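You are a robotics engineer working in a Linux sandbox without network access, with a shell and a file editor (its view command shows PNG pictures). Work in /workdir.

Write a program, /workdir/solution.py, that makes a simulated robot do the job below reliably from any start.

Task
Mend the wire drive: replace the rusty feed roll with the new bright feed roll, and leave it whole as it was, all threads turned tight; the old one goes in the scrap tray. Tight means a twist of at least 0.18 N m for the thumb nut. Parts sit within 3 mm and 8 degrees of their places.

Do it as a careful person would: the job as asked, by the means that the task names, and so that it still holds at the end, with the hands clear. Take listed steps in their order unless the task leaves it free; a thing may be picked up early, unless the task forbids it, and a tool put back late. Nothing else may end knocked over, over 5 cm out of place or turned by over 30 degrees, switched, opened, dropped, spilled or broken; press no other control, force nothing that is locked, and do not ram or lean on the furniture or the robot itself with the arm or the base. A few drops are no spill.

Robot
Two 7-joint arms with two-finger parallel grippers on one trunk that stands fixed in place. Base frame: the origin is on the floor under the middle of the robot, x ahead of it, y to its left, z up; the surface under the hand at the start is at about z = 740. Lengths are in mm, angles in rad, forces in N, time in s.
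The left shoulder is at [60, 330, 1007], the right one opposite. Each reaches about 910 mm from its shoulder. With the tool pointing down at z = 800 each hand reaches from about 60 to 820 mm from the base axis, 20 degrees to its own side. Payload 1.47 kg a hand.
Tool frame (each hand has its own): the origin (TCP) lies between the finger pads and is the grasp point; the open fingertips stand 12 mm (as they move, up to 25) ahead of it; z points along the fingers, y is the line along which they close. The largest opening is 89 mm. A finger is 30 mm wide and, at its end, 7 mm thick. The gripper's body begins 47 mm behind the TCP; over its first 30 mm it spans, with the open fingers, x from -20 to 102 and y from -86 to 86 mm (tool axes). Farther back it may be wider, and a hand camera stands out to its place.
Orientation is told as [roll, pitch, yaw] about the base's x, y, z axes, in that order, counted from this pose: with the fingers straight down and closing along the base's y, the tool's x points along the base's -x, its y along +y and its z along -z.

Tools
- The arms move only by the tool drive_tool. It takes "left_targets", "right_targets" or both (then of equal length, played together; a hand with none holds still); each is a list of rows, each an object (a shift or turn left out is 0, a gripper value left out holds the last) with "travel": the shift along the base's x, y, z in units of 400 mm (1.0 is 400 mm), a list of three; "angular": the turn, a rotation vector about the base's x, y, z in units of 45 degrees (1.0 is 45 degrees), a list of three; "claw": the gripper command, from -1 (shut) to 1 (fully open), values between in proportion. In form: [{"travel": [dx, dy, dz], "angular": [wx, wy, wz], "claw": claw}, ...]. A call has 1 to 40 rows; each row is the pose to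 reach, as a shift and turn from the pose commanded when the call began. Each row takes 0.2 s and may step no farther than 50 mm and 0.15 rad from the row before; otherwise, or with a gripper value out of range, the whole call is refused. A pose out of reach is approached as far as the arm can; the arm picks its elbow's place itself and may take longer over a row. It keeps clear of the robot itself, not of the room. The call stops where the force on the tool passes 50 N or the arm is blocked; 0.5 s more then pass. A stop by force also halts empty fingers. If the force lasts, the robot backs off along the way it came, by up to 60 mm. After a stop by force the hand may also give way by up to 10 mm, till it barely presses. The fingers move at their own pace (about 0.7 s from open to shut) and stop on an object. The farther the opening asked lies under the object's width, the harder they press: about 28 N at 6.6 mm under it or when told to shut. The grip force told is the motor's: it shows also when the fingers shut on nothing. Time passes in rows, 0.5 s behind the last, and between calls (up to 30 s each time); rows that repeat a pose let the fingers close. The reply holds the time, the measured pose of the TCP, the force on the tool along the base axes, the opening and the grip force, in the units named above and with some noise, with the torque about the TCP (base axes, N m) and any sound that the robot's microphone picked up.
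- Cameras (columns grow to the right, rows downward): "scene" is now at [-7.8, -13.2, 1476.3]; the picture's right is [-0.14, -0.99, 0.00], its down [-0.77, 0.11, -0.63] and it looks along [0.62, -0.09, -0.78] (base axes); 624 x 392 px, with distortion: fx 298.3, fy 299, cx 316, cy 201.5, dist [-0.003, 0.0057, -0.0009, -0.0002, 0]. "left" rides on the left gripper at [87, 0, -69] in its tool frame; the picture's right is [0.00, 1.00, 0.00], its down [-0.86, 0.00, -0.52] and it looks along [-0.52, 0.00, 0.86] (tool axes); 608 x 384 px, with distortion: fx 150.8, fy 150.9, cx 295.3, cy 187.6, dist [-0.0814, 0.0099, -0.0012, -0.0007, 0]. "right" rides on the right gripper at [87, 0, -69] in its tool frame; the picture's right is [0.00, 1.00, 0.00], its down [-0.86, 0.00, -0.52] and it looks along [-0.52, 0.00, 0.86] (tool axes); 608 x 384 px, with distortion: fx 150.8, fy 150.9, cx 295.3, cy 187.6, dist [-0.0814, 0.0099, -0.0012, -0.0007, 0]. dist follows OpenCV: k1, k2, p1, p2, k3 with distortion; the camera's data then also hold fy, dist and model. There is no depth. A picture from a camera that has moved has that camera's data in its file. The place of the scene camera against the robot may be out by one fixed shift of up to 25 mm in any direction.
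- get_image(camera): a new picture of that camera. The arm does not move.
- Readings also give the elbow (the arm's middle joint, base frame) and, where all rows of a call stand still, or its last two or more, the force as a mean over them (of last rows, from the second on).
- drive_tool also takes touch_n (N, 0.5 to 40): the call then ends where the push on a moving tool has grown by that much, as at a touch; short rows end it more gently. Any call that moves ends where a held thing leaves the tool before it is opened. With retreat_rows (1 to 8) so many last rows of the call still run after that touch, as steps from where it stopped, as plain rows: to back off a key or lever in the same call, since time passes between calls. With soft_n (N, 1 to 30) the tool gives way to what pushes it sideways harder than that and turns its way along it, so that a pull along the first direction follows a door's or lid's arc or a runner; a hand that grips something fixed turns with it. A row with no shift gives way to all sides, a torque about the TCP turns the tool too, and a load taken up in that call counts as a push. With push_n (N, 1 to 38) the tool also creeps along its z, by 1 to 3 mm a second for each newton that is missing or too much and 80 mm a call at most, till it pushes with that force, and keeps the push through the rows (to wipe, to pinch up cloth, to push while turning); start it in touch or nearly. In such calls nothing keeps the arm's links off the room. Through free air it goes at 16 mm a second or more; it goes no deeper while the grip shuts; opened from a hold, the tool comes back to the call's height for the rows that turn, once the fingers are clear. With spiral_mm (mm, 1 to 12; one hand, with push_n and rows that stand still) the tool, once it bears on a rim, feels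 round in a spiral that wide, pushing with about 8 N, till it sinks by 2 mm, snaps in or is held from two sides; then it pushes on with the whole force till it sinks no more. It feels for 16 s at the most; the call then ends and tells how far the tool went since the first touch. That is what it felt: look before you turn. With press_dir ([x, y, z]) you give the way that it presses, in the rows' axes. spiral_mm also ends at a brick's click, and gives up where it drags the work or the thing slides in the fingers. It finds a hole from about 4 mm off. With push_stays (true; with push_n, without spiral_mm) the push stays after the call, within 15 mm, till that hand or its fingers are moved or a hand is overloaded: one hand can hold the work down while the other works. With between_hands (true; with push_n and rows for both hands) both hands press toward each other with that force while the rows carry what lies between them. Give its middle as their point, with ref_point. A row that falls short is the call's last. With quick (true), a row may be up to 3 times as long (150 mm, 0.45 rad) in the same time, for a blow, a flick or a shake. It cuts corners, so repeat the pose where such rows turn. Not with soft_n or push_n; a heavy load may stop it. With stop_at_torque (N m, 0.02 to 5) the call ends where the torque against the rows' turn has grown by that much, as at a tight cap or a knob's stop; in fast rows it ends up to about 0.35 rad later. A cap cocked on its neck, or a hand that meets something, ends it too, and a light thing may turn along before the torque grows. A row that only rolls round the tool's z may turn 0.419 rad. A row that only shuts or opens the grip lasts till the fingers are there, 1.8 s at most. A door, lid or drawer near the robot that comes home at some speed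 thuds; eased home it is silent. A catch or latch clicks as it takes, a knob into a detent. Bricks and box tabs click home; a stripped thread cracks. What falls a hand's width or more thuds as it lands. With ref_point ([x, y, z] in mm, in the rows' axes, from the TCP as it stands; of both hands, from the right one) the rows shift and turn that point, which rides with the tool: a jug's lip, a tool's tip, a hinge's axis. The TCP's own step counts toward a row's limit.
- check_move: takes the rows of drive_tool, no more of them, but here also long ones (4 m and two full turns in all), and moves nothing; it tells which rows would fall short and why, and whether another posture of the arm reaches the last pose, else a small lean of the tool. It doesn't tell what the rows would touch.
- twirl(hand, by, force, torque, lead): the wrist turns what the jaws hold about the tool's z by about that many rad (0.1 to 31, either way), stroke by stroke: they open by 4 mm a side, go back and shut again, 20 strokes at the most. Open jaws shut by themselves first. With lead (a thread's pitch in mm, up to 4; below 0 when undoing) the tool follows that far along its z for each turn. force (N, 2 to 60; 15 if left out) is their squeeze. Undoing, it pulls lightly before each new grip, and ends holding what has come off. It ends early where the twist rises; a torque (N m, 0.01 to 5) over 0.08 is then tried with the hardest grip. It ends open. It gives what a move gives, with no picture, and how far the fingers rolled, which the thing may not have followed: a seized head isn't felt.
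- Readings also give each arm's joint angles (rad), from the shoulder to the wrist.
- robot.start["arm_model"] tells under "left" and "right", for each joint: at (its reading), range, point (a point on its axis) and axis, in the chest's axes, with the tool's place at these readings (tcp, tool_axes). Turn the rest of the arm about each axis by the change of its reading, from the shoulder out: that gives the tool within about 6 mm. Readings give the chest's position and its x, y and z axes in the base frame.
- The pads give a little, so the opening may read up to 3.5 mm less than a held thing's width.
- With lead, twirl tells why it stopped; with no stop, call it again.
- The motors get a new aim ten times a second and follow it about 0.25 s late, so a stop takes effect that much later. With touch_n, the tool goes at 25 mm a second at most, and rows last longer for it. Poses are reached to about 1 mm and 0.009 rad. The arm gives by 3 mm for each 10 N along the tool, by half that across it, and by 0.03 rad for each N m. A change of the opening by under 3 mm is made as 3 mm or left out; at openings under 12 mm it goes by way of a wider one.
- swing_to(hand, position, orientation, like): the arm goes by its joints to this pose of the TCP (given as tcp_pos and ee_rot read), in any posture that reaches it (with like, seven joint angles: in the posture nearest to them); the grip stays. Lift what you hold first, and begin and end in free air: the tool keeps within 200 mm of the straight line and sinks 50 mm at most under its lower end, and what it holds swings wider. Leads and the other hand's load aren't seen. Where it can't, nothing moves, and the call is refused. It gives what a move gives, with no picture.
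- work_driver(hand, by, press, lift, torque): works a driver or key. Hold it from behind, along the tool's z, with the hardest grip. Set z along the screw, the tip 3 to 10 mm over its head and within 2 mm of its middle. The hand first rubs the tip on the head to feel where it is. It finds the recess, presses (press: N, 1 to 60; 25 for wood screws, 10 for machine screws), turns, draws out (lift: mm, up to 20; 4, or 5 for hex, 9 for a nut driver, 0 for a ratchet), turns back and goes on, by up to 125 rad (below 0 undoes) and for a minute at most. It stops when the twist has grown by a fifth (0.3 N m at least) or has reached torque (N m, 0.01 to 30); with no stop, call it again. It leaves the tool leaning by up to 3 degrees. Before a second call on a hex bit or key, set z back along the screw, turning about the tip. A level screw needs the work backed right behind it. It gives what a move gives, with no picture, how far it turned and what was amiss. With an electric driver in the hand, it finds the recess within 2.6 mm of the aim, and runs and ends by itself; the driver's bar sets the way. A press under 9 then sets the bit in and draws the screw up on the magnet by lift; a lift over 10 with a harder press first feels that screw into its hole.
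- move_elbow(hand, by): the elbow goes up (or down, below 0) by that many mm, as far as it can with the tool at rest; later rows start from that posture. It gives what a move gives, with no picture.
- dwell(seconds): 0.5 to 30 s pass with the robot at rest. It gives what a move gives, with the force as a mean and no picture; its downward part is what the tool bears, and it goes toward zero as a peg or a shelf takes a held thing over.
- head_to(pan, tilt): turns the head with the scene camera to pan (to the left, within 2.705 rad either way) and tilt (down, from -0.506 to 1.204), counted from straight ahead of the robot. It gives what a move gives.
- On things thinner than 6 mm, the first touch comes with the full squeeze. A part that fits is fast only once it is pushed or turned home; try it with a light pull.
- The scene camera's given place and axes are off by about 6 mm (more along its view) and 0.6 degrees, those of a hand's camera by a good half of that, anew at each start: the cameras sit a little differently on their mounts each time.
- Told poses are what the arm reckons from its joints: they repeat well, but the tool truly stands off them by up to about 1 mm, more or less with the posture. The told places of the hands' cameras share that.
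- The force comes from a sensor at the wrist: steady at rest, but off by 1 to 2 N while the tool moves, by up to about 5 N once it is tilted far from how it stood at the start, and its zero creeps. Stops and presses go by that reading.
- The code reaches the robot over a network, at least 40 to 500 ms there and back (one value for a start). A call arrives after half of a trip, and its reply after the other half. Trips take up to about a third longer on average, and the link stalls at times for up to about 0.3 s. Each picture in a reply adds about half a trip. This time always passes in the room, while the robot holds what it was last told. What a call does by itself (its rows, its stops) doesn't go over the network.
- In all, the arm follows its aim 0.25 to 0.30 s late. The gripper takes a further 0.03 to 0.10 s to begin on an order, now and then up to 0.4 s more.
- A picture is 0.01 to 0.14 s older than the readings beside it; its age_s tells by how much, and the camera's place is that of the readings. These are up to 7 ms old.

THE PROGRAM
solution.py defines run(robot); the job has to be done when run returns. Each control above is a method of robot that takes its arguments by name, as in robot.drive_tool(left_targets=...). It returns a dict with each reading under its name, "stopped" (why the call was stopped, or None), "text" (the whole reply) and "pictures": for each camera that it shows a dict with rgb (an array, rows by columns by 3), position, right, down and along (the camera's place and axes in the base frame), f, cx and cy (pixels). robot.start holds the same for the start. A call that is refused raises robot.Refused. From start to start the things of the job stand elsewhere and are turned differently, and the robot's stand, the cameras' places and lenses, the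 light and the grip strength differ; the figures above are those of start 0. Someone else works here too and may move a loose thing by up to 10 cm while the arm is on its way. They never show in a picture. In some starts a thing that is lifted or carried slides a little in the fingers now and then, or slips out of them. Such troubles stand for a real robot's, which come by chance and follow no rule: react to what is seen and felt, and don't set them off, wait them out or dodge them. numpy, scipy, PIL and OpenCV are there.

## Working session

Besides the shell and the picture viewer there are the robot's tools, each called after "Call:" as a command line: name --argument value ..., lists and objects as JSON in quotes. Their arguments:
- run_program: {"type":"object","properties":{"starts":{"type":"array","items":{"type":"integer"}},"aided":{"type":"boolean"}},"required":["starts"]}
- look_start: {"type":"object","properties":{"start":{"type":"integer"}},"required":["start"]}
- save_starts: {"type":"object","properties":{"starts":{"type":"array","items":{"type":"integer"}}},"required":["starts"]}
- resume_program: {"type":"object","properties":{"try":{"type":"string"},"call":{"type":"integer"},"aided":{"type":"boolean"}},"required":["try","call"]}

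Start 0 reads:
clock: 0.0
left_tcp_pos: [404.1, 225.5, 1069.4]
left_ee_rot: [0.0, -0.002, 0.002]
left_wrist_force: [0.0, 0.0, 0.0]
left_ft_torque: [0.0, 0.0, 0.0]
left_width: 88.8
left_grip_force: 0.1
left_joint angles: [1.456, -0.698, -0.819, 2.114, -0.49, 1.55, -2.361]
left_elbow: [79.0, 494.2, 1254.9]
right_tcp_pos: [360.6, -153.0, 1114.5]
right_ee_rot: [0.0, 0.0, 0.002]
right_wrist_force: [0.0, 0.0, 0.0]
right_ft_torque: [0.0, 0.0, 0.0]
right_width: 88.8
right_grip_force: 0.0
right_joint angles: [0.997, -0.457, -0.346, 2.025, -0.15, 1.55, -2.454]
right_elbow: [29.0, -410.9, 1292.1]
chest position: [0.1, -0.2, 1007.1]
chest axes: [[1.0, 0.0004, 0.0], [-0.0004, 1.0, 0.0], [0.0, 0.0, 1.0]]
head pan, tilt: [-0.14, 0.895]
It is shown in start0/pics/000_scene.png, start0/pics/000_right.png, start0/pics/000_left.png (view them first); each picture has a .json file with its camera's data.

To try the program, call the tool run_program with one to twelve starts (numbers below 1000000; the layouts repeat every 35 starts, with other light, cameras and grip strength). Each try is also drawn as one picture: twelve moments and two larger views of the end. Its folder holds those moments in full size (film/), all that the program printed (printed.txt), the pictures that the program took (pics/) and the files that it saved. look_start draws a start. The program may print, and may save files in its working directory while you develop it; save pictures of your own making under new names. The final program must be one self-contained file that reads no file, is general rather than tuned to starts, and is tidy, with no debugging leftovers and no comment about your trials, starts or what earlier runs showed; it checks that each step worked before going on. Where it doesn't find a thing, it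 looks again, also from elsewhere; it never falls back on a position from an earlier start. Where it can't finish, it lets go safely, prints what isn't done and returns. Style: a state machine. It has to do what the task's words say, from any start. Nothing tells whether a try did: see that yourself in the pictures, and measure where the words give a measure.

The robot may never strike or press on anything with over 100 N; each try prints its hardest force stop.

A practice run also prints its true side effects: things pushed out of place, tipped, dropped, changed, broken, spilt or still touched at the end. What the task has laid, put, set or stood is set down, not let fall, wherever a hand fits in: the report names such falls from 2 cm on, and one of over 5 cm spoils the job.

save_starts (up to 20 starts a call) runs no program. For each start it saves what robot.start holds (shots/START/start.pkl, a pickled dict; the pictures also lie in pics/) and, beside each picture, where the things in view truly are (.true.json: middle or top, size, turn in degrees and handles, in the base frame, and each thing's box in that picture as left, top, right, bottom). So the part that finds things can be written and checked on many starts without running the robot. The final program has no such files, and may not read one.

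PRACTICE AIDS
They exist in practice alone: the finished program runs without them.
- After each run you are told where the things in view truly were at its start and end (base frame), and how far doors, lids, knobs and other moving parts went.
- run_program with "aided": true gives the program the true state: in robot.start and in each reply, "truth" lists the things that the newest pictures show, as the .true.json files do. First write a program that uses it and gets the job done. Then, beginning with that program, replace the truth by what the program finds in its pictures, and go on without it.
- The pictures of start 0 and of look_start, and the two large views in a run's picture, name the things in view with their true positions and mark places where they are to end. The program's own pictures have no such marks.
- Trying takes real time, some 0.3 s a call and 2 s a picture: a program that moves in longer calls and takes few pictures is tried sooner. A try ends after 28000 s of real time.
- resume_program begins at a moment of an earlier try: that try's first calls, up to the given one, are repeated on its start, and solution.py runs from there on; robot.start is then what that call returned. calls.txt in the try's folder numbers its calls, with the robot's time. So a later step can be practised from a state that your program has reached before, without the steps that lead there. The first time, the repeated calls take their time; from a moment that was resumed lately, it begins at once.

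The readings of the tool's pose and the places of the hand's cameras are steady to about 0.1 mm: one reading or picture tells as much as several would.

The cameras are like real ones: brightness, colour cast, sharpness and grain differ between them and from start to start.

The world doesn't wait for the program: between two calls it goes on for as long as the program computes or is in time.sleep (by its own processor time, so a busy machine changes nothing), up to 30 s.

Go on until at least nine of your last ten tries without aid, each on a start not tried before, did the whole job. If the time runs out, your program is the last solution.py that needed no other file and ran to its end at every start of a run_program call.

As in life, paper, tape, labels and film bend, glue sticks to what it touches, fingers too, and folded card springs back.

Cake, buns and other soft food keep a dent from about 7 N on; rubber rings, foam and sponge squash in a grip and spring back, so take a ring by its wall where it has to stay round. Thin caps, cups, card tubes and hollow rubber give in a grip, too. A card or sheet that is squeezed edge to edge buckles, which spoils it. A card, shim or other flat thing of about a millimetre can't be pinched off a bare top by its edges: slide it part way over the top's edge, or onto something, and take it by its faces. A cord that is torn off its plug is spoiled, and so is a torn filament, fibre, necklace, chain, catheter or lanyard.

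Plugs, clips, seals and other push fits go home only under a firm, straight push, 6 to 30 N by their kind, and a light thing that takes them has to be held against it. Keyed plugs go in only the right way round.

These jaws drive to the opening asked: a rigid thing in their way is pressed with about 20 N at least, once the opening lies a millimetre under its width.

```bash
cd /workdir; ls -laR . | head -50; cat start0/pics/*.json; nproc; free -g; python3 -c "import cv2, scipy, numpy; print(cv2.__version__, scipy.__version__, numpy.__version__)"
```

```text
.:
total 16
drwxr-xr-x  4 agent agent 4096 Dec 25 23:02 .
drwxr-xr-x 22 root  root  4096 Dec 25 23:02 ..
drwxr-xr-x  2 agent agent 4096 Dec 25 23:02 pics
drwxr-xr-x  3 agent agent 4096 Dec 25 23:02 start0

./pics:
total 8
drwxr-xr-x 2 agent agent 4096 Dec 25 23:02 .
drwxr-xr-x 4 agent agent 4096 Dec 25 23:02 ..

./start0:
total 12
drwxr-xr-x 3 agent agent 4096 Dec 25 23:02 .
drwxr-xr-x 4 agent agent 4096 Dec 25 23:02 ..
drwxr-xr-x 2 agent agent 4096 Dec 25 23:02 pics

./start0/pics:
total 900
drwxr-xr-x 2 agent agent   4096 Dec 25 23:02 .
drwxr-xr-x 3 agent agent   4096 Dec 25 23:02 ..
-rw-r--r-- 1 agent agent    272 Jan  1  1970 000_left.json
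-rw-r--r-- 1 agent agent 272614 Jan  1  1970 000_left.png
-rw-r--r-- 1 agent agent    273 Jan  1  1970 000_right.json
-rw-r--r-- 1 agent agent 285847 Jan  1  1970 000_right.png
-rw-r--r-- 1 agent agent    274 Jan  1  1970 000_scene.json
-rw-r--r-- 1 agent agent 336134 Jan  1  1970 000_scene.png
{"position": [318.2, 225.6, 1138.8], "right": [-0.0022, 1.0, 0.0004], "down": [0.8552, 0.0016, 0.5183], "along": [0.5183, 0.0015, -0.8552], "f": 150.8, "cx": 295.3, "cy": 187.6, "fy": 150.9, "dist": [-0.0814, 0.0099, -0.0012, -0.0007, 0], "model": "radial", "age_s": 0.09}{"position": [274.3, -150.9, 1182.6], "right": [-0.0022, 1.0, 0.0004], "down": [0.8554, 0.0017, 0.5179], "along": [0.518, 0.0015, -0.8554], "f": 150.8, "cx": 295.3, "cy": 187.6, "fy": 150.9, "dist": [-0.0814, 0.0099, -0.0012, -0.0007, 0], "model": "radial", "age_s": 0.096}{"position": [-7.8, -13.2, 1476.3], "right": [-0.1391, -0.9903, 0.0], "down": [-0.7726, 0.1086, -0.6255], "along": [0.6194, -0.087, -0.7802], "f": 298.3, "cx": 316.0, "cy": 201.5, "fy": 299.0, "dist": [-0.003, 0.0057, -0.0009, -0.0002, 0], "model": "radial", "age_s": 0.092}2
               total        used        free      shared  buff/cache   available
Mem:               3           0           3           0           0           3
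Swap:              0           0           0
4.12.0 1.16.1 2.3.5
```

View /workdir/start0/pics/000_scene.png

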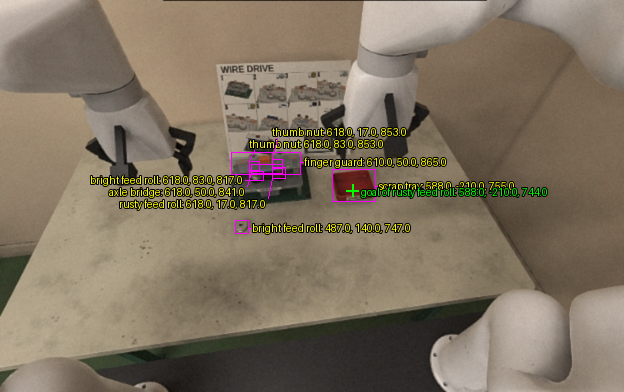

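View /workdir/start0/pics/000_right.png

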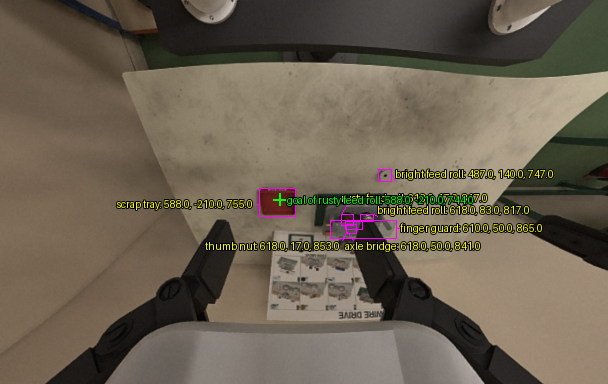

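View /workdir/start0/pics/000_left.png

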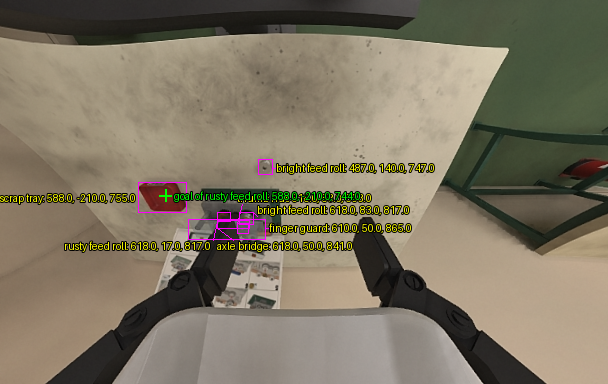

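Call:
save_starts --starts '[0,1,2,3,4,5,6,7,8,9,10,11,12,13,14,15,16,17,18,19]'

```text
shots/0: start.pkl, pics/000_scene.true.json, pics/000_right.true.json, pics/000_left.true.json
shots/1: start.pkl, pics/000_scene.true.json, pics/000_right.true.json, pics/000_left.true.json
shots/2: start.pkl, pics/000_scene.true.json, pics/000_right.true.json, pics/000_left.true.json
shots/3: start.pkl, pics/000_scene.true.json, pics/000_right.true.json, pics/000_left.true.json
shots/4: start.pkl, pics/000_scene.true.json, pics/000_right.true.json, pics/000_left.true.json
shots/5: start.pkl, pics/000_scene.true.json, pics/000_right.true.json, pics/000_left.true.json
shots/6: start.pkl, pics/000_scene.true.json, pics/000_right.true.json, pics/000_left.true.json
shots/7: start.pkl, pics/000_scene.true.json, pics/000_right.true.json, pics/000_left.true.json
shots/8: start.pkl, pics/000_scene.true.json, pics/000_right.true.json, pics/000_left.true.json
shots/9: start.pkl, pics/000_scene.true.json, pics/000_right.true.json, pics/000_left.true.json
shots/10: start.pkl, pics/000_scene.true.json, pics/000_right.true.json, pics/000_left.true.json
shots/11: start.pkl, pics/000_scene.true.json, pics/000_right.true.json, pics/000_left.true.json
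shots/12: start.pkl, pics/000_scene.true.json, pics/000_right.true.json, pics/000_left.true.json
shots/13: start.pkl, pics/000_scene.true.json, pics/000_right.true.json, pics/000_left.true.json
shots/14: start.pkl, pics/000_scene.true.json, pics/000_right.true.json, pics/000_left.true.json
shots/15: start.pkl, pics/000_scene.true.json, pics/000_right.true.json, pics/000_left.true.json
shots/16: start.pkl, pics/000_scene.true.json, pics/000_right.true.json, pics/000_left.true.json
shots/17: start.pkl, pics/000_scene.true.json, pics/000_right.true.json, pics/000_left.true.json
shots/18: start.pkl, pics/000_scene.true.json, pics/000_right.true.json, pics/000_left.true.json
shots/19: start.pkl, pics/000_scene.true.json, pics/000_right.true.json, pics/000_left.true.json
```

```bash
cd /workdir; ls -R shots/0; cat shots/0/pics/000_scene.true.json; echo; python3 -c "
import pickle,pprint
s=pickle.load(open('shots/0/start.pkl','rb'))
for k,v in s.items():
    if k=='pictures':
        for c,p in v.items():
            print(c,{a:(b if a!='rgb' else b.shape) for a,b in p.items()})
    else:
        print(k,':',v)
"
```

```text
shots/0:
pics
start.pkl

shots/0/pics:
000_left.json
000_left.png
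000_left.true.json
000_right.json
000_right.png
000_right.true.json
000_scene.json
000_scene.png
000_scene.true.json
{"time_s": 0.0, "things": [{"name": "bright feed roll", "centre": [618.0, 83.0, 817.0], "size": [37.0, 37.0, 14.0], "yaw": -90.0, "tilt": 0, "foot_top_z": [810.0, 824.0], "box": [249, 171, 263, 180]}, {"name": "bright feed roll", "centre": [487.0, 140.0, 747.0], "size": [37.0, 37.0, 14.0], "yaw": -28.0, "tilt": 0, "foot_top_z": [740.0, 754.0], "box": [235, 220, 248, 233]}, {"name": "axle bridge", "centre": [618.0, 50.0, 841.0], "size": [90.0, 24.0, 9.0], "yaw": -90.0, "tilt": 0, "foot_top_z": [836.0, 845.0], "box": [251, 164, 282, 173]}, {"name": "thumb nut", "centre": [618.0, 83.0, 853.0], "size": [27.0, 27.0, 15.0], "yaw": -90.0, "tilt": 0, "foot_top_z": [845.0, 860.0], "box": [249, 161, 259, 170]}, {"name": "thumb nut", "centre": [618.0, 17.0, 853.0], "size": [27.0, 27.0, 15.0], "yaw": -90.0, "tilt": 0, "foot_top_z": [845.0, 860.0], "box": [272, 159, 282, 168]}, {"name": "finger guard", "centre": [610.0, 50.0, 865.0], "size": [192.0, 64.0, 50.0], "yaw": -90.0, "tilt": 0, "foot_top_z": [840.0, 890.0], "box": [231, 152, 300, 174]}, {"name": "rusty feed roll", "centre": [618.0, 17.0, 817.0], "size": [37.0, 37.0, 14.0], "yaw": -90.0, "tilt": 0, "foot_top_z": [810.0, 824.0], "box": [272, 167, 285, 178]}, {"name": "scrap", "top": [588.0, -210.0, 744.0], "size": [114.0, 94.0], "yaw": -90.0}, {"name": "scrap tray", "centre": [588.0, -210.0, 755.0], "size": [120.0, 100.0, 30.0], "yaw": -90.0, "tilt": 0, "foot_top_z": [740.0, 770.0], "box": [332, 169, 375, 201]}]}
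stopped : None
text : clock: 0.0
left_tcp_pos: [404.1, 225.5, 1069.4]
left_ee_rot: [0.0, -0.002, 0.002]
left_wrist_force: [0.0, 0.0, 0.0]
left_ft_torque: [0.0, 0.0, 0.0]
left_width: 88.8
left_grip_force: 0.1
left_joint angles: [1.456, -0.698, -0.819, 2.114, -0.49, 1.55, -2.361]
left_elbow: [79.0, 494.2, 1254.9]
right_tcp_pos: [360.6, -153.0, 1114.5]
right_ee_rot: [0.0, 0.0, 0.002]
right_wrist_force: [0.0, 0.0, 0.0]
right_ft_torque: [0.0, 0.0, 0.0]
right_width: 88.8
right_grip_force: 0.0
right_joint angles: [0.997, -0.457, -0.346, 2.025, -0.15, 1.55, -2.454]
right_elbow: [29.0, -410.9, 1292.1]
chest position: [0.1, -0.2, 1007.1]
chest axes: [[1.0, 0.0004, 0.0], [-0.0004, 1.0, 0.0], [0.0, 0.0, 1.0]]
head pan, tilt: [-0.14, 0.895]
clock : 0.0
left_tcp_pos : [404.1, 225.5, 1069.4]
left_ee_rot : [0.0, -0.002, 0.002]
left_wrist_force : [0.0, 0.0, 0.0]
left_ft_torque : [0.0, 0.0, 0.0]
left_width : 88.8
left_grip_force : 0.1
left_joint angles : [1.456, -0.698, -0.819, 2.114, -0.49, 1.55, -2.361]
left_elbow : [79.0, 494.2, 1254.9]
right_tcp_pos : [360.6, -153.0, 1114.5]
right_ee_rot : [0.0, 0.0, 0.002]
right_wrist_force : [0.0, 0.0, 0.0]
right_ft_torque : [0.0, 0.0, 0.0]
right_width : 88.8
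right_grip_force : 0.0
right_joint angles : [0.997, -0.457, -0.346, 2.025, -0.15, 1.55, -2.454]
right_elbow : [29.0, -410.9, 1292.1]
chest position : [0.1, -0.2, 1007.1]
chest axes : [[1.0, 0.0004, 0.0], [-0.0004, 1.0, 0.0], [0.0, 0.0, 1.0]]
head pan, tilt : [-0.14, 0.895]
scene {'position': array([  -7.8,  -13.2, 1476.3]), 'right': array([-0.1391, -0.9903,  0.    ]), 'down': array([-0.7726,  0.1086, -0.6255]), 'along': array([ 0.6194, -0.087 , -0.7802]), 'f': 298.3, 'cx': 316.0, 'cy': 201.5, 'fy': 299.0, 'dist': array([-0.003 ,  0.0057, -0.0009, -0.0002,  0.    ]), 'model': 'radial', 'age_s': 0.092, 'rgb': (392, 624, 3)}
right {'position': array([ 274.3, -150.9, 1182.6]), 'right': array([-2.2e-03,  1.0e+00,  4.0e-04]), 'down': array([0.8554, 0.0017, 0.5179]), 'along': array([ 0.518 ,  0.0015, -0.8554]), 'f': 150.8, 'cx': 295.3, 'cy': 187.6, 'fy': 150.9, 'dist': array([-0.0814,  0.0099, -0.0012, -0.0007,  0.    ]), 'model': 'radial', 'age_s': 0.096, 'rgb': (384, 608, 3)}
left {'position': array([ 318.2,  225.6, 1138.8]), 'right': array([-2.2e-03,  1.0e+00,  4.0e-04]), 'down': array([0.8552, 0.0016, 0.5183]), 'along': array([ 0.5183,  0.0015, -0.8552]), 'f': 150.8, 'cx': 295.3, 'cy': 187.6, 'fy': 150.9, 'dist': array([-0.0814,  0.0099, -0.0012, -0.0007,  0.    ]), 'model': 'radial', 'age_s': 0.09, 'rgb': (384, 608, 3)}
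arm_model : {'left': {'at': [1.45473, -0.69778, -0.81891, 2.11307, -0.48956, 1.55073, -2.3623], 'range': [[-3.05433, 3.05433], [-2.02458, 2.05949], [-3.05433, 3.05433], [-0.05236, 3.15905], [-3.05433, 3.05433], [-1.65806, 3.10669], [-3.05433, 3.05433]], 'point': [[60.0, 330.0, 0.0], [60.0, 330.0, 0.0], [38.2, 517.0, 224.5], [79.5, 494.2, 247.5], [349.7, 278.6, 309.3], [349.7, 278.6, 309.3], [403.9, 225.3, 212.3]], 'axis': [[0.0, 0.0, -1.0], [0.9933, 0.1158, 0.0], [0.0744, -0.6383, -0.7662], [0.6136, 0.635, -0.4694], [-0.7117, 0.7022, 0.0195], [0.7023, 0.7118, 0.0009], [-0.0011, -0.0002, 1.0]], 'slides': [False, False, False, False, False, False, False], 'tcp': [404.1, 225.3, 62.5], 'tool_axes': [[-1.0, -0.0006, -0.0011], [-0.0006, 1.0, 0.0002], [0.0011, 0.0002, -1.0]]}, 'right': {'at': [0.99746, -0.45745, -0.34488, 2.02528, -0.15045, 1.54985, -2.45358], 'range': [[-3.05433, 3.05433], [-2.02458, 2.05949], [-3.05433, 3.05433], [-0.05236, 3.15905], [-3.05433, 3.05433], [-1.65806, 3.10669], [-3.05433, 3.05433]], 'point': [[60.0, -330.0, 0.0], [60.0, -330.0, 0.0], [-10.2, -438.7, 262.9], [28.8, -411.1, 284.7], [301.7, -201.4, 354.3], [301.7, -201.4, 354.3], [360.5, -153.1, 257.4]], 'axis': [[0.0, 0.0, 1.0], [-0.8401, 0.5425, 0.0], [-0.2396, -0.371, 0.8972], [-0.626, 0.7654, 0.1493], [0.7719, 0.6354, -0.0204], [-0.6355, 0.7721, -0.0006], [0.0009, -0.0001, -1.0]], 'slides': [False, False, False, False, False, False, False], 'tcp': [360.6, -153.1, 107.6], 'tool_axes': [[-1.0, -0.0007, -0.0009], [-0.0007, 1.0, -0.0001], [0.0009, -0.0001, -1.0]]}}
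```

```bash
cd /workdir; python3 -c "
import json
for i in range(20):
    t=json.load(open(f'shots/{i}/pics/000_scene.true.json'))
    print('---',i)
    L=t if isinstance(t,list) else t.get('things',t)
    for o in L:
        print({k:v for k,v in o.items() if k not in('box',)})
" | head -120
```

```text
--- 0
{'name': 'bright feed roll', 'centre': [618.0, 83.0, 817.0], 'size': [37.0, 37.0, 14.0], 'yaw': -90.0, 'tilt': 0, 'foot_top_z': [810.0, 824.0]}
{'name': 'bright feed roll', 'centre': [487.0, 140.0, 747.0], 'size': [37.0, 37.0, 14.0], 'yaw': -28.0, 'tilt': 0, 'foot_top_z': [740.0, 754.0]}
{'name': 'axle bridge', 'centre': [618.0, 50.0, 841.0], 'size': [90.0, 24.0, 9.0], 'yaw': -90.0, 'tilt': 0, 'foot_top_z': [836.0, 845.0]}
{'name': 'thumb nut', 'centre': [618.0, 83.0, 853.0], 'size': [27.0, 27.0, 15.0], 'yaw': -90.0, 'tilt': 0, 'foot_top_z': [845.0, 860.0]}
{'name': 'thumb nut', 'centre': [618.0, 17.0, 853.0], 'size': [27.0, 27.0, 15.0], 'yaw': -90.0, 'tilt': 0, 'foot_top_z': [845.0, 860.0]}
{'name': 'finger guard', 'centre': [610.0, 50.0, 865.0], 'size': [192.0, 64.0, 50.0], 'yaw': -90.0, 'tilt': 0, 'foot_top_z': [840.0, 890.0]}
{'name': 'rusty feed roll', 'centre': [618.0, 17.0, 817.0], 'size': [37.0, 37.0, 14.0], 'yaw': -90.0, 'tilt': 0, 'foot_top_z': [810.0, 824.0]}
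{'name': 'scrap', 'top': [588.0, -210.0, 744.0], 'size': [114.0, 94.0], 'yaw': -90.0}
{'name': 'scrap tray', 'centre': [588.0, -210.0, 755.0], 'size': [120.0, 100.0, 30.0], 'yaw': -90.0, 'tilt': 0, 'foot_top_z': [740.0, 770.0]}
--- 1
{'name': 'bright feed roll', 'centre': [668.0, 133.0, 817.0], 'size': [37.0, 37.0, 14.0], 'yaw': -90.0, 'tilt': 0, 'foot_top_z': [810.0, 824.0]}
{'name': 'bright feed roll', 'centre': [485.0, 234.0, 747.0], 'size': [37.0, 37.0, 14.0], 'yaw': 111.0, 'tilt': 0, 'foot_top_z': [740.0, 754.0]}
{'name': 'axle bridge', 'centre': [668.0, 100.0, 841.0], 'size': [90.0, 24.0, 9.0], 'yaw': -90.0, 'tilt': 0, 'foot_top_z': [836.0, 845.0]}
{'name': 'thumb nut', 'centre': [668.0, 133.0, 853.0], 'size': [27.0, 27.0, 15.0], 'yaw': -90.0, 'tilt': 0, 'foot_top_z': [845.0, 860.0]}
{'name': 'thumb nut', 'centre': [668.0, 67.0, 853.0], 'size': [27.0, 27.0, 15.0], 'yaw': -90.0, 'tilt': 0, 'foot_top_z': [845.0, 860.0]}
{'name': 'finger guard', 'centre': [660.0, 100.0, 865.0], 'size': [192.0, 64.0, 50.0], 'yaw': -90.0, 'tilt': 0, 'foot_top_z': [840.0, 890.0]}
{'name': 'rusty feed roll', 'centre': [668.0, 67.0, 817.0], 'size': [37.0, 37.0, 14.0], 'yaw': -90.0, 'tilt': 0, 'foot_top_z': [810.0, 824.0]}
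{'name': 'scrap', 'top': [638.0, -160.0, 744.0], 'size': [114.0, 94.0], 'yaw': -90.0}
{'name': 'scrap tray', 'centre': [638.0, -160.0, 755.0], 'size': [120.0, 100.0, 30.0], 'yaw': -90.0, 'tilt': 0, 'foot_top_z': [740.0, 770.0]}
--- 2
{'name': 'bright feed roll', 'centre': [668.0, 83.0, 817.0], 'size': [37.0, 37.0, 14.0], 'yaw': -90.0, 'tilt': 0, 'foot_top_z': [810.0, 824.0]}
{'name': 'bright feed roll', 'centre': [504.0, 161.0, 747.0], 'size': [37.0, 37.0, 14.0], 'yaw': 137.0, 'tilt': 0, 'foot_top_z': [740.0, 754.0]}
{'name': 'axle bridge', 'centre': [668.0, 50.0, 841.0], 'size': [90.0, 24.0, 9.0], 'yaw': -90.0, 'tilt': 0, 'foot_top_z': [836.0, 845.0]}
{'name': 'thumb nut', 'centre': [668.0, 83.0, 853.0], 'size': [27.0, 27.0, 15.0], 'yaw': -90.0, 'tilt': 0, 'foot_top_z': [845.0, 860.0]}
{'name': 'thumb nut', 'centre': [668.0, 17.0, 853.0], 'size': [27.0, 27.0, 15.0], 'yaw': -90.0, 'tilt': 0, 'foot_top_z': [845.0, 860.0]}
{'name': 'finger guard', 'centre': [660.0, 50.0, 865.0], 'size': [192.0, 64.0, 50.0], 'yaw': -90.0, 'tilt': 0, 'foot_top_z': [840.0, 890.0]}
{'name': 'rusty feed roll', 'centre': [668.0, 17.0, 817.0], 'size': [37.0, 37.0, 14.0], 'yaw': -90.0, 'tilt': 0, 'foot_top_z': [810.0, 824.0]}
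{'name': 'scrap', 'top': [638.0, -210.0, 744.0], 'size': [114.0, 94.0], 'yaw': -90.0}
--- 3
{'name': 'bright feed roll', 'centre': [668.0, -17.0, 817.0], 'size': [37.0, 37.0, 14.0], 'yaw': -90.0, 'tilt': 0, 'foot_top_z': [810.0, 824.0]}
{'name': 'bright feed roll', 'centre': [528.0, -116.0, 747.0], 'size': [37.0, 37.0, 14.0], 'yaw': -73.0, 'tilt': 0, 'foot_top_z': [740.0, 754.0]}
{'name': 'axle bridge', 'centre': [668.0, -50.0, 841.0], 'size': [90.0, 24.0, 9.0], 'yaw': -90.0, 'tilt': 0, 'foot_top_z': [836.0, 845.0]}
{'name': 'thumb nut', 'centre': [668.0, -17.0, 853.0], 'size': [27.0, 27.0, 15.0], 'yaw': -90.0, 'tilt': 0, 'foot_top_z': [845.0, 860.0]}
{'name': 'thumb nut', 'centre': [668.0, -83.0, 853.0], 'size': [27.0, 27.0, 15.0], 'yaw': -90.0, 'tilt': 0, 'foot_top_z': [845.0, 860.0]}
{'name': 'finger guard', 'centre': [660.0, -50.0, 865.0], 'size': [192.0, 64.0, 50.0], 'yaw': -90.0, 'tilt': 0, 'foot_top_z': [840.0, 890.0]}
{'name': 'rusty feed roll', 'centre': [668.0, -83.0, 817.0], 'size': [37.0, 37.0, 14.0], 'yaw': -90.0, 'tilt': 0, 'foot_top_z': [810.0, 824.0]}
{'name': 'scrap', 'top': [638.0, -310.0, 744.0], 'size': [114.0, 94.0], 'yaw': -90.0}
--- 4
{'name': 'bright feed roll', 'centre': [618.0, 33.0, 817.0], 'size': [37.0, 37.0, 14.0], 'yaw': -90.0, 'tilt': 0, 'foot_top_z': [810.0, 824.0]}
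{'name': 'bright feed roll', 'centre': [535.0, 220.0, 747.0], 'size': [37.0, 37.0, 14.0], 'yaw': -179.0, 'tilt': 0, 'foot_top_z': [740.0, 754.0]}
{'name': 'axle bridge', 'centre': [618.0, 0.0, 841.0], 'size': [90.0, 24.0, 9.0], 'yaw': -90.0, 'tilt': 0, 'foot_top_z': [836.0, 845.0]}
{'name': 'thumb nut', 'centre': [618.0, 33.0, 853.0], 'size': [27.0, 27.0, 15.0], 'yaw': -90.0, 'tilt': 0, 'foot_top_z': [845.0, 860.0]}
{'name': 'thumb nut', 'centre': [618.0, -33.0, 853.0], 'size': [27.0, 27.0, 15.0], 'yaw': -90.0, 'tilt': 0, 'foot_top_z': [845.0, 860.0]}
{'name': 'finger guard', 'centre': [610.0, 0.0, 865.0], 'size': [192.0, 64.0, 50.0], 'yaw': -90.0, 'tilt': 0, 'foot_top_z': [840.0, 890.0]}
{'name': 'rusty feed roll', 'centre': [618.0, -33.0, 817.0], 'size': [37.0, 37.0, 14.0], 'yaw': -90.0, 'tilt': 0, 'foot_top_z': [810.0, 824.0]}
{'name': 'scrap', 'top': [588.0, -260.0, 744.0], 'size': [114.0, 94.0], 'yaw': -90.0}
{'name': 'scrap tray', 'centre': [588.0, -260.0, 755.0], 'size': [120.0, 100.0, 30.0], 'yaw': -90.0, 'tilt': 0, 'foot_top_z': [740.0, 770.0]}
--- 5
{'name': 'bright feed roll', 'centre': [618.0, 133.0, 817.0], 'size': [37.0, 37.0, 14.0], 'yaw': -90.0, 'tilt': 0, 'foot_top_z': [810.0, 824.0]}
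{'name': 'bright feed roll', 'centre': [586.0, 296.0, 747.0], 'size': [37.0, 37.0, 14.0], 'yaw': -141.0, 'tilt': 0, 'foot_top_z': [740.0, 754.0]}
{'name': 'axle bridge', 'centre': [618.0, 100.0, 841.0], 'size': [90.0, 24.0, 9.0], 'yaw': -90.0, 'tilt': 0, 'foot_top_z': [836.0, 845.0]}
{'name': 'thumb nut', 'centre': [618.0, 133.0, 853.0], 'size': [27.0, 27.0, 15.0], 'yaw': -90.0, 'tilt': 0, 'foot_top_z': [845.0, 860.0]}
{'name': 'thumb nut', 'centre': [618.0, 67.0, 853.0], 'size': [27.0, 27.0, 15.0], 'yaw': -90.0, 'tilt': 0, 'foot_top_z': [845.0, 860.0]}
{'name': 'finger guard', 'centre': [610.0, 100.0, 865.0], 'size': [192.0, 64.0, 50.0], 'yaw': -90.0, 'tilt': 0, 'foot_top_z': [840.0, 890.0]}
{'name': 'rusty feed roll', 'centre': [618.0, 67.0, 817.0], 'size': [37.0, 37.0, 14.0], 'yaw': -90.0, 'tilt': 0, 'foot_top_z': [810.0, 824.0]}
{'name': 'scrap', 'top': [588.0, -160.0, 744.0], 'size': [114.0, 94.0], 'yaw': -90.0}
{'name': 'scrap tray', 'centre': [588.0, -160.0, 755.0], 'size': [120.0, 100.0, 30.0], 'yaw': -90.0, 'tilt': 0, 'foot_top_z': [740.0, 770.0]}
--- 6
{'name': 'bright feed roll', 'centre': [618.0, 83.0, 817.0], 'size': [37.0, 37.0, 14.0], 'yaw': -90.0, 'tilt': 0, 'foot_top_z': [810.0, 824.0]}
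{'name': 'bright feed roll', 'centre': [434.0, 241.0, 747.0], 'size': [37.0, 37.0, 14.0], 'yaw': -123.0, 'tilt': 0, 'foot_top_z': [740.0, 754.0]}
{'name': 'axle bridge', 'centre': [618.0, 50.0, 841.0], 'size': [90.0, 24.0, 9.0], 'yaw': -90.0, 'tilt': 0, 'foot_top_z': [836.0, 845.0]}
{'name': 'thumb nut', 'centre': [618.0, 83.0, 853.0], 'size': [27.0, 27.0, 15.0], 'yaw': -90.0, 'tilt': 0, 'foot_top_z': [845.0, 860.0]}
{'name': 'thumb nut', 'centre': [618.0, 17.0, 853.0], 'size': [27.0, 27.0, 15.0], 'yaw': -90.0, 'tilt': 0, 'foot_top_z': [845.0, 860.0]}
{'name': 'finger guard', 'centre': [610.0, 50.0, 865.0], 'size': [192.0, 64.0, 50.0], 'yaw': -90.0, 'tilt': 0, 'foot_top_z': [840.0, 890.0]}
{'name': 'rusty feed roll', 'centre': [618.0, 17.0, 817.0], 'size': [37.0, 37.0, 14.0], 'yaw': -90.0, 'tilt': 0, 'foot_top_z': [810.0, 824.0]}
{'name': 'scrap', 'top': [588.0, -210.0, 744.0], 'size': [114.0, 94.0], 'yaw': -90.0}
{'name': 'scrap tray', 'centre': [588.0, -210.0, 755.0], 'size': [120.0, 100.0, 30.0], 'yaw': -90.0, 'tilt': 0, 'foot_top_z': [740.0, 770.0]}
--- 7
{'name': 'bright feed roll', 'centre': [668.0, 83.0, 817.0], 'size': [37.0, 37.0, 14.0], 'yaw': -90.0, 'tilt': 0, 'foot_top_z': [810.0, 824.0]}
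{'name': 'bright feed roll', 'centre': [684.0, 318.0, 747.0], 'size': [37.0, 37.0, 14.0], 'yaw': 57.0, 'tilt': 0, 'foot_top_z': [740.0, 754.0]}
{'name': 'axle bridge', 'centre': [668.0, 50.0, 841.0], 'size': [90.0, 24.0, 9.0], 'yaw': -90.0, 'tilt': 0, 'foot_top_z': [836.0, 845.0]}
{'name': 'thumb nut', 'centre': [668.0, 83.0, 853.0], 'size': [27.0, 27.0, 15.0], 'yaw': -90.0, 'tilt': 0, 'foot_top_z': [845.0, 860.0]}
{'name': 'thumb nut', 'centre': [668.0, 17.0, 853.0], 'size': [27.0, 27.0, 15.0], 'yaw': -90.0, 'tilt': 0, 'foot_top_z': [845.0, 860.0]}
{'name': 'finger guard', 'centre': [660.0, 50.0, 865.0], 'size': [192.0, 64.0, 50.0], 'yaw': -90.0, 'tilt': 0, 'foot_top_z': [840.0, 890.0]}
{'name': 'rusty feed roll', 'centre': [668.0, 17.0, 817.0], 'size': [37.0, 37.0, 14.0], 'yaw': -90.0, 'tilt': 0, 'foot_top_z': [810.0, 824.0]}
{'name': 'scrap', 'top': [638.0, -210.0, 744.0], 'size': [114.0, 94.0], 'yaw': -90.0}
--- 8
{'name': 'bright feed roll', 'centre': [618.0, 133.0, 817.0], 'size': [37.0, 37.0, 14.0], 'yaw': -90.0, 'tilt': 0, 'foot_top_z': [810.0, 824.0]}
{'name': 'bright feed roll', 'centre': [430.0, 257.0, 747.0], 'size': [37.0, 37.0, 14.0], 'yaw': -45.0, 'tilt': 0, 'foot_top_z': [740.0, 754.0]}
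{'name': 'axle bridge', 'centre': [618.0, 100.0, 841.0], 'size': [90.0, 24.0, 9.0], 'yaw': -90.0, 'tilt': 0, 'foot_top_z': [836.0, 845.0]}
{'name': 'thumb nut', 'centre': [618.0, 133.0, 853.0], 'size': [27.0, 27.0, 15.0], 'yaw': -90.0, 'tilt': 0, 'foot_top_z': [845.0, 860.0]}
{'name': 'thumb nut', 'centre': [618.0, 67.0, 853.0], 'size': [27.0, 27.0, 15.0], 'yaw': -90.0, 'tilt': 0, 'foot_top_z': [845.0, 860.0]}
{'name': 'finger guard', 'centre': [610.0, 100.0, 865.0], 'size': [192.0, 64.0, 50.0], 'yaw': -90.0, 'tilt': 0, 'foot_top_z': [840.0, 890.0]}
{'name': 'rusty feed roll', 'centre': [618.0, 67.0, 817.0], 'size': [37.0, 37.0, 14.0], 'yaw': -90.0, 'tilt': 0, 'foot_top_z': [810.0, 824.0]}
{'name': 'scrap', 'top': [588.0, -160.0, 744.0], 'size': [114.0, 94.0], 'yaw': -90.0}
{'name': 'scrap tray', 'centre': [588.0, -160.0, 755.0], 'size': [120.0, 100.0, 30.0], 'yaw': -90.0, 'tilt': 0, 'foot_top_z': [740.0, 770.0]}
--- 9
{'name': 'bright feed roll', 'centre': [668.0, 83.0, 817.0], 'size': [37.0, 37.0, 14.0], 'yaw': -90.0, 'tilt': 0, 'foot_top_z': [810.0, 824.0]}
{'name': 'bright feed roll', 'centre': [594.0, 242.0, 747.0], 'size': [37.0, 37.0, 14.0], 'yaw': 78.0, 'tilt': 0, 'foot_top_z': [740.0, 754.0]}
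{'name': 'axle bridge', 'centre': [668.0, 50.0, 841.0], 'size': [90.0, 24.0, 9.0], 'yaw': -90.0, 'tilt': 0, 'foot_top_z': [836.0, 845.0]}
{'name': 'thumb nut', 'centre': [668.0, 83.0, 853.0], 'size': [27.0, 27.0, 15.0], 'yaw': -90.0, 'tilt': 0, 'foot_top_z': [845.0, 860.0]}
{'name': 'thumb nut', 'centre': [668.0, 17.0, 853.0], 'size': [27.0, 27.0, 15.0], 'yaw': -90.0, 'tilt': 0, 'foot_top_z': [845.0, 860.0]}
{'name': 'finger guard', 'centre': [660.0, 50.0, 865.0], 'size': [192.0, 64.0, 50.0], 'yaw': -90.0, 'tilt': 0, 'foot_top_z': [840.0, 890.0]}
{'name': 'rusty feed roll', 'centre': [668.0, 17.0, 817.0], 'size': [37.0, 37.0, 14.0], 'yaw': -90.0, 'tilt': 0, 'foot_top_z': [810.0, 824.0]}
{'name': 'scrap', 'top': [638.0, -210.0, 744.0], 'size': [114.0, 94.0], 'yaw': -90.0}
{'name': 'scrap tray', 'centre': [638.0, -210.0, 755.0], 'size': [120.0, 100.0, 30.0], 'yaw': -90.0, 'tilt': 0, 'foot_top_z': [740.0, 770.0]}
--- 10
{'name': 'bright feed roll', 'centre': [668.0, -67.0, 817.0], 'size': [37.0, 37.0, 14.0], 'yaw': -90.0, 'tilt': 0, 'foot_top_z': [810.0, 824.0]}
{'name': 'bright feed roll', 'centre': [675.0, 124.0, 747.0], 'size': [37.0, 37.0, 14.0], 'yaw': -139.0, 'tilt': 0, 'foot_top_z': [740.0, 754.0]}
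{'name': 'axle bridge', 'centre': [668.0, -100.0, 841.0], 'size': [90.0, 24.0, 9.0], 'yaw': -90.0, 'tilt': 0, 'foot_top_z': [836.0, 845.0]}
{'name': 'thumb nut', 'centre': [668.0, -67.0, 853.0], 'size': [27.0, 27.0, 15.0], 'yaw': -90.0, 'tilt': 0, 'foot_top_z': [845.0, 860.0]}
{'name': 'thumb nut', 'centre': [668.0, -133.0, 853.0], 'size': [27.0, 27.0, 15.0], 'yaw': -90.0, 'tilt': 0, 'foot_top_z': [845.0, 860.0]}
{'name': 'finger guard', 'centre': [660.0, -100.0, 865.0], 'size': [192.0, 64.0, 50.0], 'yaw': -90.0, 'tilt': 0, 'foot_top_z': [840.0, 890.0]}
{'name': 'rusty feed roll', 'centre': [668.0, -133.0, 817.0], 'size': [37.0, 37.0, 14.0], 'yaw': -90.0, 'tilt': 0, 'foot_top_z': [810.0, 824.0]}
{'name': 'scrap', 'top': [638.0, -360.0, 744.0], 'size': [114.0, 94.0], 'yaw': -90.0}
--- 11
{'name': 'bright feed roll', 'centre': [618.0, 83.0, 817.0], 'size': [37.0, 37.0, 14.0], 'yaw': -90.0, 'tilt': 0, 'foot_top_z': [810.0, 824.0]}
{'name': 'bright feed roll', 'centre': [469.0, 103.0, 747.0], 'size': [37.0, 37.0, 14.0], 'yaw': -97.0, 'tilt': 0, 'foot_top_z': [740.0, 754.0]}
{'name': 'axle bridge', 'centre': [618.0, 50.0, 841.0], 'size': [90.0, 24.0, 9.0], 'yaw': -90.0, 'tilt': 0, 'foot_top_z': [836.0, 845.0]}
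{'name': 'thumb nut', 'centre': [618.0, 83.0, 853.0], 'size': [27.0, 27.0, 15.0], 'yaw': -90.0, 'tilt': 0, 'foot_top_z': [845.0, 860.0]}
{'name': 'thumb nut', 'centre': [618.0, 17.0, 853.0], 'size': [27.0, 27.0, 15.0], 'yaw': -90.0, 'tilt': 0, 'foot_top_z': [845.0, 860.0]}
{'name': 'finger guard', 'centre': [610.0, 50.0, 865.0], 'size': [192.0, 64.0, 50.0], 'yaw': -90.0, 'tilt': 0, 'foot_top_z': [840.0, 890.0]}
{'name': 'rusty feed roll', 'centre': [618.0, 17.0, 817.0], 'size': [37.0, 37.0, 14.0], 'yaw': -90.0, 'tilt': 0, 'foot_top_z': [810.0, 824.0]}
{'name': 'scrap', 'top': [588.0, -210.0, 744.0], 'size': [114.0, 94.0], 'yaw': -90.0}
{'name': 'scrap tray', 'centre': [588.0, -210.0, 755.0], 'size': [120.0, 100.0, 30.0], 'yaw': -90.0, 'tilt': 0, 'foot_top_z': [740.0, 770.0]}
--- 12
{'name': 'bright feed roll', 'centre': [618.0, 233.0, 817.0], 'size': [37.0, 37.0, 14.0], 'yaw': -90.0, 'tilt': 0, 'foot_top_z': [810.0, 824.0]}
{'name': 'bright feed roll', 'centre': [417.0, 251.0, 747.0], 'size': [37.0, 37.0, 14.0], 'yaw': -2.0, 'tilt': 0, 'foot_top_z': [740.0, 754.0]}
{'name': 'axle bridge', 'centre': [618.0, 200.0, 841.0], 'size': [90.0, 24.0, 9.0], 'yaw': -90.0, 'tilt': 0, 'foot_top_z': [836.0, 845.0]}Exception ignored on flushing sys.stdout:
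BrokenPipeError: [Errno 32] Broken pipe
```

Call:
save_starts --starts '[20,21,22,23,24,25,26,27,28,29,30,31,32,33,34]'

```text
shots/20: start.pkl, pics/000_scene.true.json, pics/000_right.true.json, pics/000_left.true.json
shots/21: start.pkl, pics/000_scene.true.json, pics/000_right.true.json, pics/000_left.true.json
shots/22: start.pkl, pics/000_scene.true.json, pics/000_right.true.json, pics/000_left.true.json
shots/23: start.pkl, pics/000_scene.true.json, pics/000_right.true.json, pics/000_left.true.json
shots/24: start.pkl, pics/000_scene.true.json, pics/000_right.true.json, pics/000_left.true.json
shots/25: start.pkl, pics/000_scene.true.json, pics/000_right.true.json, pics/000_left.true.json
shots/26: start.pkl, pics/000_scene.true.json, pics/000_right.true.json, pics/000_left.true.json
shots/27: start.pkl, pics/000_scene.true.json, pics/000_right.true.json, pics/000_left.true.json
shots/28: start.pkl, pics/000_scene.true.json, pics/000_right.true.json, pics/000_left.true.json
shots/29: start.pkl, pics/000_scene.true.json, pics/000_right.true.json, pics/000_left.true.json
shots/30: start.pkl, pics/000_scene.true.json, pics/000_right.true.json, pics/000_left.true.json
shots/31: start.pkl, pics/000_scene.true.json, pics/000_right.true.json, pics/000_left.true.json
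shots/32: start.pkl, pics/000_scene.true.json, pics/000_right.true.json, pics/000_left.true.json
shots/33: start.pkl, pics/000_scene.true.json, pics/000_right.true.json, pics/000_left.true.json
shots/34: start.pkl, pics/000_scene.true.json, pics/000_right.true.json, pics/000_left.true.json
```

```bash
cd /workdir; mkdir -p v; python3 -c "
import json,pickle,cv2,numpy as np
for i in range(35):
    T={}
    for c in ('scene','left','right'):
        t=json.load(open(f'shots/{i}/pics/000_{c}.true.json'))
        for o in t['things']:
            T[(o['name'],tuple(o.get('centre',o.get('top'))))]=o
    s=pickle.load(open(f'shots/{i}/start.pkl','rb'))
    print(i,' | '.join(f\"{k[0][:9]} {[int(a) for a in k[1]]} {int(o['yaw'])}\" for k,o in T.items() if k[0] not in ('thumb nut','scrap','finger guard') and not (k[0].startswith('bright') and k[1][2]>800)), s['left_tcp_pos'],s['right_tcp_pos'],s['head pan, tilt'], s['chest position'])
s=pickle.load(open('shots/0/start.pkl','rb'))
im=s['pictures']['scene']['rgb']
cv2.imwrite('v/a.png',cv2.resize(im[50:250,190:400,::-1],None,fx=5,fy=5,interpolation=cv2.INTER_CUBIC))
"
```

```text
0 bright fe [487, 140, 747] -28 | axle brid [618, 50, 841] -90 | rusty fee [618, 17, 817] -90 | scrap tra [588, -210, 755] -90 [404.1, 225.5, 1069.4] [360.6, -153.0, 1114.5] [-0.14, 0.895] [0.1, -0.2, 1007.1]
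1 bright fe [485, 234, 747] 111 | axle brid [668, 100, 841] -90 | rusty fee [668, 67, 817] -90 | scrap tra [638, -160, 755] -90 [410.8, 213.2, 1078.6] [384.1, -76.0, 1101.3] [0.03, 0.852] [-0.0, -0.1, 1006.9]
2 bright fe [504, 161, 747] 137 | axle brid [668, 50, 841] -90 | rusty fee [668, 17, 817] -90 [418.3, 198.4, 1115.3] [369.8, -128.3, 1162.4] [-0.127, 0.88] [0.0, -0.0, 1007.0]
3 bright fe [528, -116, 747] -73 | axle brid [668, -50, 841] -90 | rusty fee [668, -83, 817] -90 [373.4, 117.9, 1171.1] [342.2, -189.9, 1124.0] [-0.103, 0.834] [0.0, -0.1, 1006.9]
4 bright fe [535, 220, 747] -179 | axle brid [618, 0, 841] -90 | rusty fee [618, -33, 817] -90 | scrap tra [588, -260, 755] -90 [357.1, 160.6, 1124.6] [363.6, -146.2, 1100.1] [-0.099, 0.853] [0.0, -0.1, 1007.0]
5 bright fe [586, 296, 747] -141 | axle brid [618, 100, 841] -90 | rusty fee [618, 67, 817] -90 | scrap tra [588, -160, 755] -90 [374.2, 272.2, 1139.7] [368.9, -129.5, 1074.2] [0.084, 0.838] [0.2, 0.0, 1007.1]
6 bright fe [434, 241, 747] -123 | axle brid [618, 50, 841] -90 | rusty fee [618, 17, 817] -90 | scrap tra [588, -210, 755] -90 [364.2, 143.7, 1114.5] [372.4, -121.3, 1124.2] [-0.08, 0.908] [0.0, -0.0, 1006.9]
7 bright fe [684, 318, 747] 57 | axle brid [668, 50, 841] -90 | rusty fee [668, 17, 817] -90 [420.4, 193.3, 1070.3] [369.5, -129.5, 1169.7] [-0.061, 0.787] [0.0, -0.1, 1007.1]
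8 bright fe [430, 257, 747] -45 | axle brid [618, 100, 841] -90 | rusty fee [618, 67, 817] -90 | scrap tra [588, -160, 755] -90 [324.6, 218.3, 1167.7] [380.7, -91.6, 1103.2] [0.016, 0.897] [0.1, 0.1, 1007.1]
9 bright fe [594, 242, 747] 78 | axle brid [668, 50, 841] -90 | rusty fee [668, 17, 817] -90 | scrap tra [638, -210, 755] -90 [352.4, 170.5, 1163.8] [364.2, -142.4, 1099.0] [-0.03, 0.585] [-0.0, -0.0, 1007.0]
10 bright fe [675, 124, 747] -139 | axle brid [668, -100, 841] -90 | rusty fee [668, -133, 817] -90 [376.5, 108.7, 1172.2] [342.6, -189.2, 1161.8] [-0.148, 0.775] [-0.1, -0.0, 1007.1]
11 bright fe [469, 103, 747] -97 | axle brid [618, 50, 841] -90 | rusty fee [618, 17, 817] -90 | scrap tra [588, -210, 755] -90 [368.4, 134.0, 1093.4] [374.4, -115.6, 1071.2] [-0.129, 0.897] [0.1, 0.0, 1006.9]
12 bright fe [417, 251, 747] -2 | axle brid [618, 200, 841] -90 | rusty fee [618, 167, 817] -90 | scrap tra [588, -60, 755] -90 [409.8, 391.4, 1081.0] [387.6, -57.5, 1090.6] [0.267, 0.855] [0.0, -0.1, 1006.9]
13 bright fe [448, 251, 747] -88 | axle brid [618, 100, 841] -90 | rusty fee [618, 67, 817] -90 | scrap tra [588, -160, 755] -90 [332.4, 207.5, 1149.6] [382.8, -82.4, 1111.0] [0.014, 0.874] [-0.1, -0.1, 1006.9]
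14 bright fe [756, 187, 747] -41 | axle brid [668, -50, 841] -90 | rusty fee [668, -83, 817] -90 | scrap tra [638, -310, 755] -90 [367.8, 136.3, 1084.6] [442.1, -231.8, 1127.5] [-0.148, 0.789] [-0.2, 0.2, 1006.9]
15 bright fe [606, 234, 747] -123 | axle brid [618, 0, 841] -90 | rusty fee [618, -33, 817] -90 | scrap tra [588, -260, 755] -90 [369.1, 131.3, 1119.2] [362.4, -149.5, 1099.6] [0.024, 0.853] [-0.2, 0.0, 1006.9]
16 bright fe [542, 90, 747] 107 | axle brid [668, -50, 841] -90 | rusty fee [668, -83, 817] -90 [368.5, 132.4, 1122.1] [347.2, -180.3, 1171.3] [-0.262, 0.881] [-0.0, 0.0, 1007.0]
17 bright fe [477, 75, 747] 161 | axle brid [618, 0, 841] -90 | rusty fee [618, -33, 817] -90 | scrap tra [588, -260, 755] -90 [369.8, 128.7, 1118.2] [431.5, -167.2, 1072.8] [-0.236, 0.932] [0.0, -0.1, 1006.9]
18 bright fe [554, 239, 747] 36 | axle brid [668, 50, 841] -90 | rusty fee [668, 17, 817] -90 [360.1, 155.2, 1111.6] [375.9, -110.2, 1136.4] [-0.003, 0.817] [0.1, 0.1, 1007.1]
19 bright fe [525, 244, 747] 134 | axle brid [618, 0, 841] -90 | rusty fee [618, -33, 817] -90 [364.2, 142.9, 1134.5] [350.0, -175.9, 1132.0] [0.017, 0.836] [0.0, 0.1, 1007.1]
20 bright fe [616, 207, 747] 115 | axle brid [618, 0, 841] -90 | rusty fee [618, -33, 817] -90 [370.2, 128.8, 1073.1] [364.0, -144.9, 1171.0] [-0.065, 0.829] [-0.1, -0.1, 1006.9]
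21 bright fe [630, 234, 747] -48 | axle brid [618, 0, 841] -90 | rusty fee [618, -33, 817] -90 | scrap tra [588, -260, 755] -90 [358.1, 158.7, 1101.7] [360.0, -154.5, 1087.2] [-0.117, 0.85] [0.0, -0.2, 1007.1]
22 bright fe [507, 57, 747] 138 | axle brid [618, 100, 841] -90 | rusty fee [618, 67, 817] -90 | scrap tra [588, -160, 755] -90 [386.8, 254.2, 1115.2] [381.3, -89.0, 1122.6] [0.024, 0.85] [-0.1, -0.1, 1007.1]
23 bright fe [520, 252, 747] -84 | axle brid [618, 100, 841] -90 | rusty fee [618, 67, 817] -90 | scrap tra [588, -160, 755] -90 [346.9, 182.1, 1154.1] [372.3, -121.7, 1101.0] [0.049, 0.838] [0.1, -0.2, 1007.0]
24 bright fe [585, 99, 747] -179 | axle brid [668, 50, 841] -90 | rusty fee [668, 17, 817] -90 [348.5, 178.1, 1133.8] [372.2, -121.9, 1122.5] [-0.061, 0.815] [0.0, -0.1, 1007.0]
25 bright fe [475, 178, 747] 1 | axle brid [668, 150, 841] -90 | rusty fee [668, 117, 817] -90 [373.5, 273.1, 1079.9] [385.3, -68.9, 1156.5] [-0.045, 0.899] [-0.1, -0.0, 1007.2]
26 bright fe [438, 113, 747] -153 | axle brid [618, 100, 841] -90 | rusty fee [618, 67, 817] -90 | scrap tra [588, -160, 755] -90 [405.5, 223.2, 1084.6] [374.9, -114.2, 1119.8] [-0.08, 0.915] [-0.1, -0.2, 1006.9]
27 bright fe [653, 105, 747] -96 | axle brid [668, -100, 841] -90 | rusty fee [668, -133, 817] -90 [385.6, 68.2, 1170.3] [321.4, -224.4, 1172.8] [-0.073, 0.81] [0.1, -0.0, 1007.0]
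28 bright fe [642, 312, 747] -87 | axle brid [668, 50, 841] -90 | rusty fee [668, 17, 817] -90 [357.6, 160.5, 1159.9] [359.0, -157.1, 1143.2] [-0.054, 0.803] [-0.1, -0.1, 1006.9]
29 bright fe [511, 188, 747] -15 | axle brid [618, 0, 841] -90 | rusty fee [618, -33, 817] -90 | scrap tra [588, -260, 755] -90 [361.4, 150.7, 1162.9] [348.1, -180.4, 1108.8] [-0.003, 0.845] [-0.2, -0.0, 1007.1]
30 bright fe [597, 271, 747] -124 | axle brid [618, 50, 841] -90 | rusty fee [618, 17, 817] -90 | scrap tra [588, -210, 755] -90 [407.4, 218.6, 1100.9] [374.5, -114.5, 1132.2] [0.073, 0.838] [0.2, -0.1, 1007.0]
31 bright fe [584, 241, 747] 86 | axle brid [668, 50, 841] -90 | rusty fee [668, 17, 817] -90 [399.7, 233.6, 1098.2] [377.5, -104.5, 1113.5] [-0.08, 0.829] [0.1, 0.0, 1007.1]
32 bright fe [525, -83, 747] -13 | axle brid [668, -50, 841] -90 | rusty fee [668, -83, 817] -90 [371.2, 125.2, 1153.7] [352.1, -171.8, 1136.4] [-0.246, 0.853] [-0.2, -0.2, 1007.1]
33 bright fe [445, -163, 747] 11 | axle brid [618, -50, 841] -90 | rusty fee [618, -83, 817] -90 | scrap tra [588, -310, 755] -90 [385.3, 72.2, 1102.8] [424.8, -263.2, 1106.0] [-0.22, 0.873] [0.1, 0.1, 1007.1]
34 bright fe [628, 186, 747] 98 | axle brid [618, 0, 841] -90 | rusty fee [618, -33, 817] -90 [368.8, 132.4, 1087.0] [342.2, -190.5, 1130.4] [-0.138, 0.841] [0.0, 0.0, 1006.9]
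```

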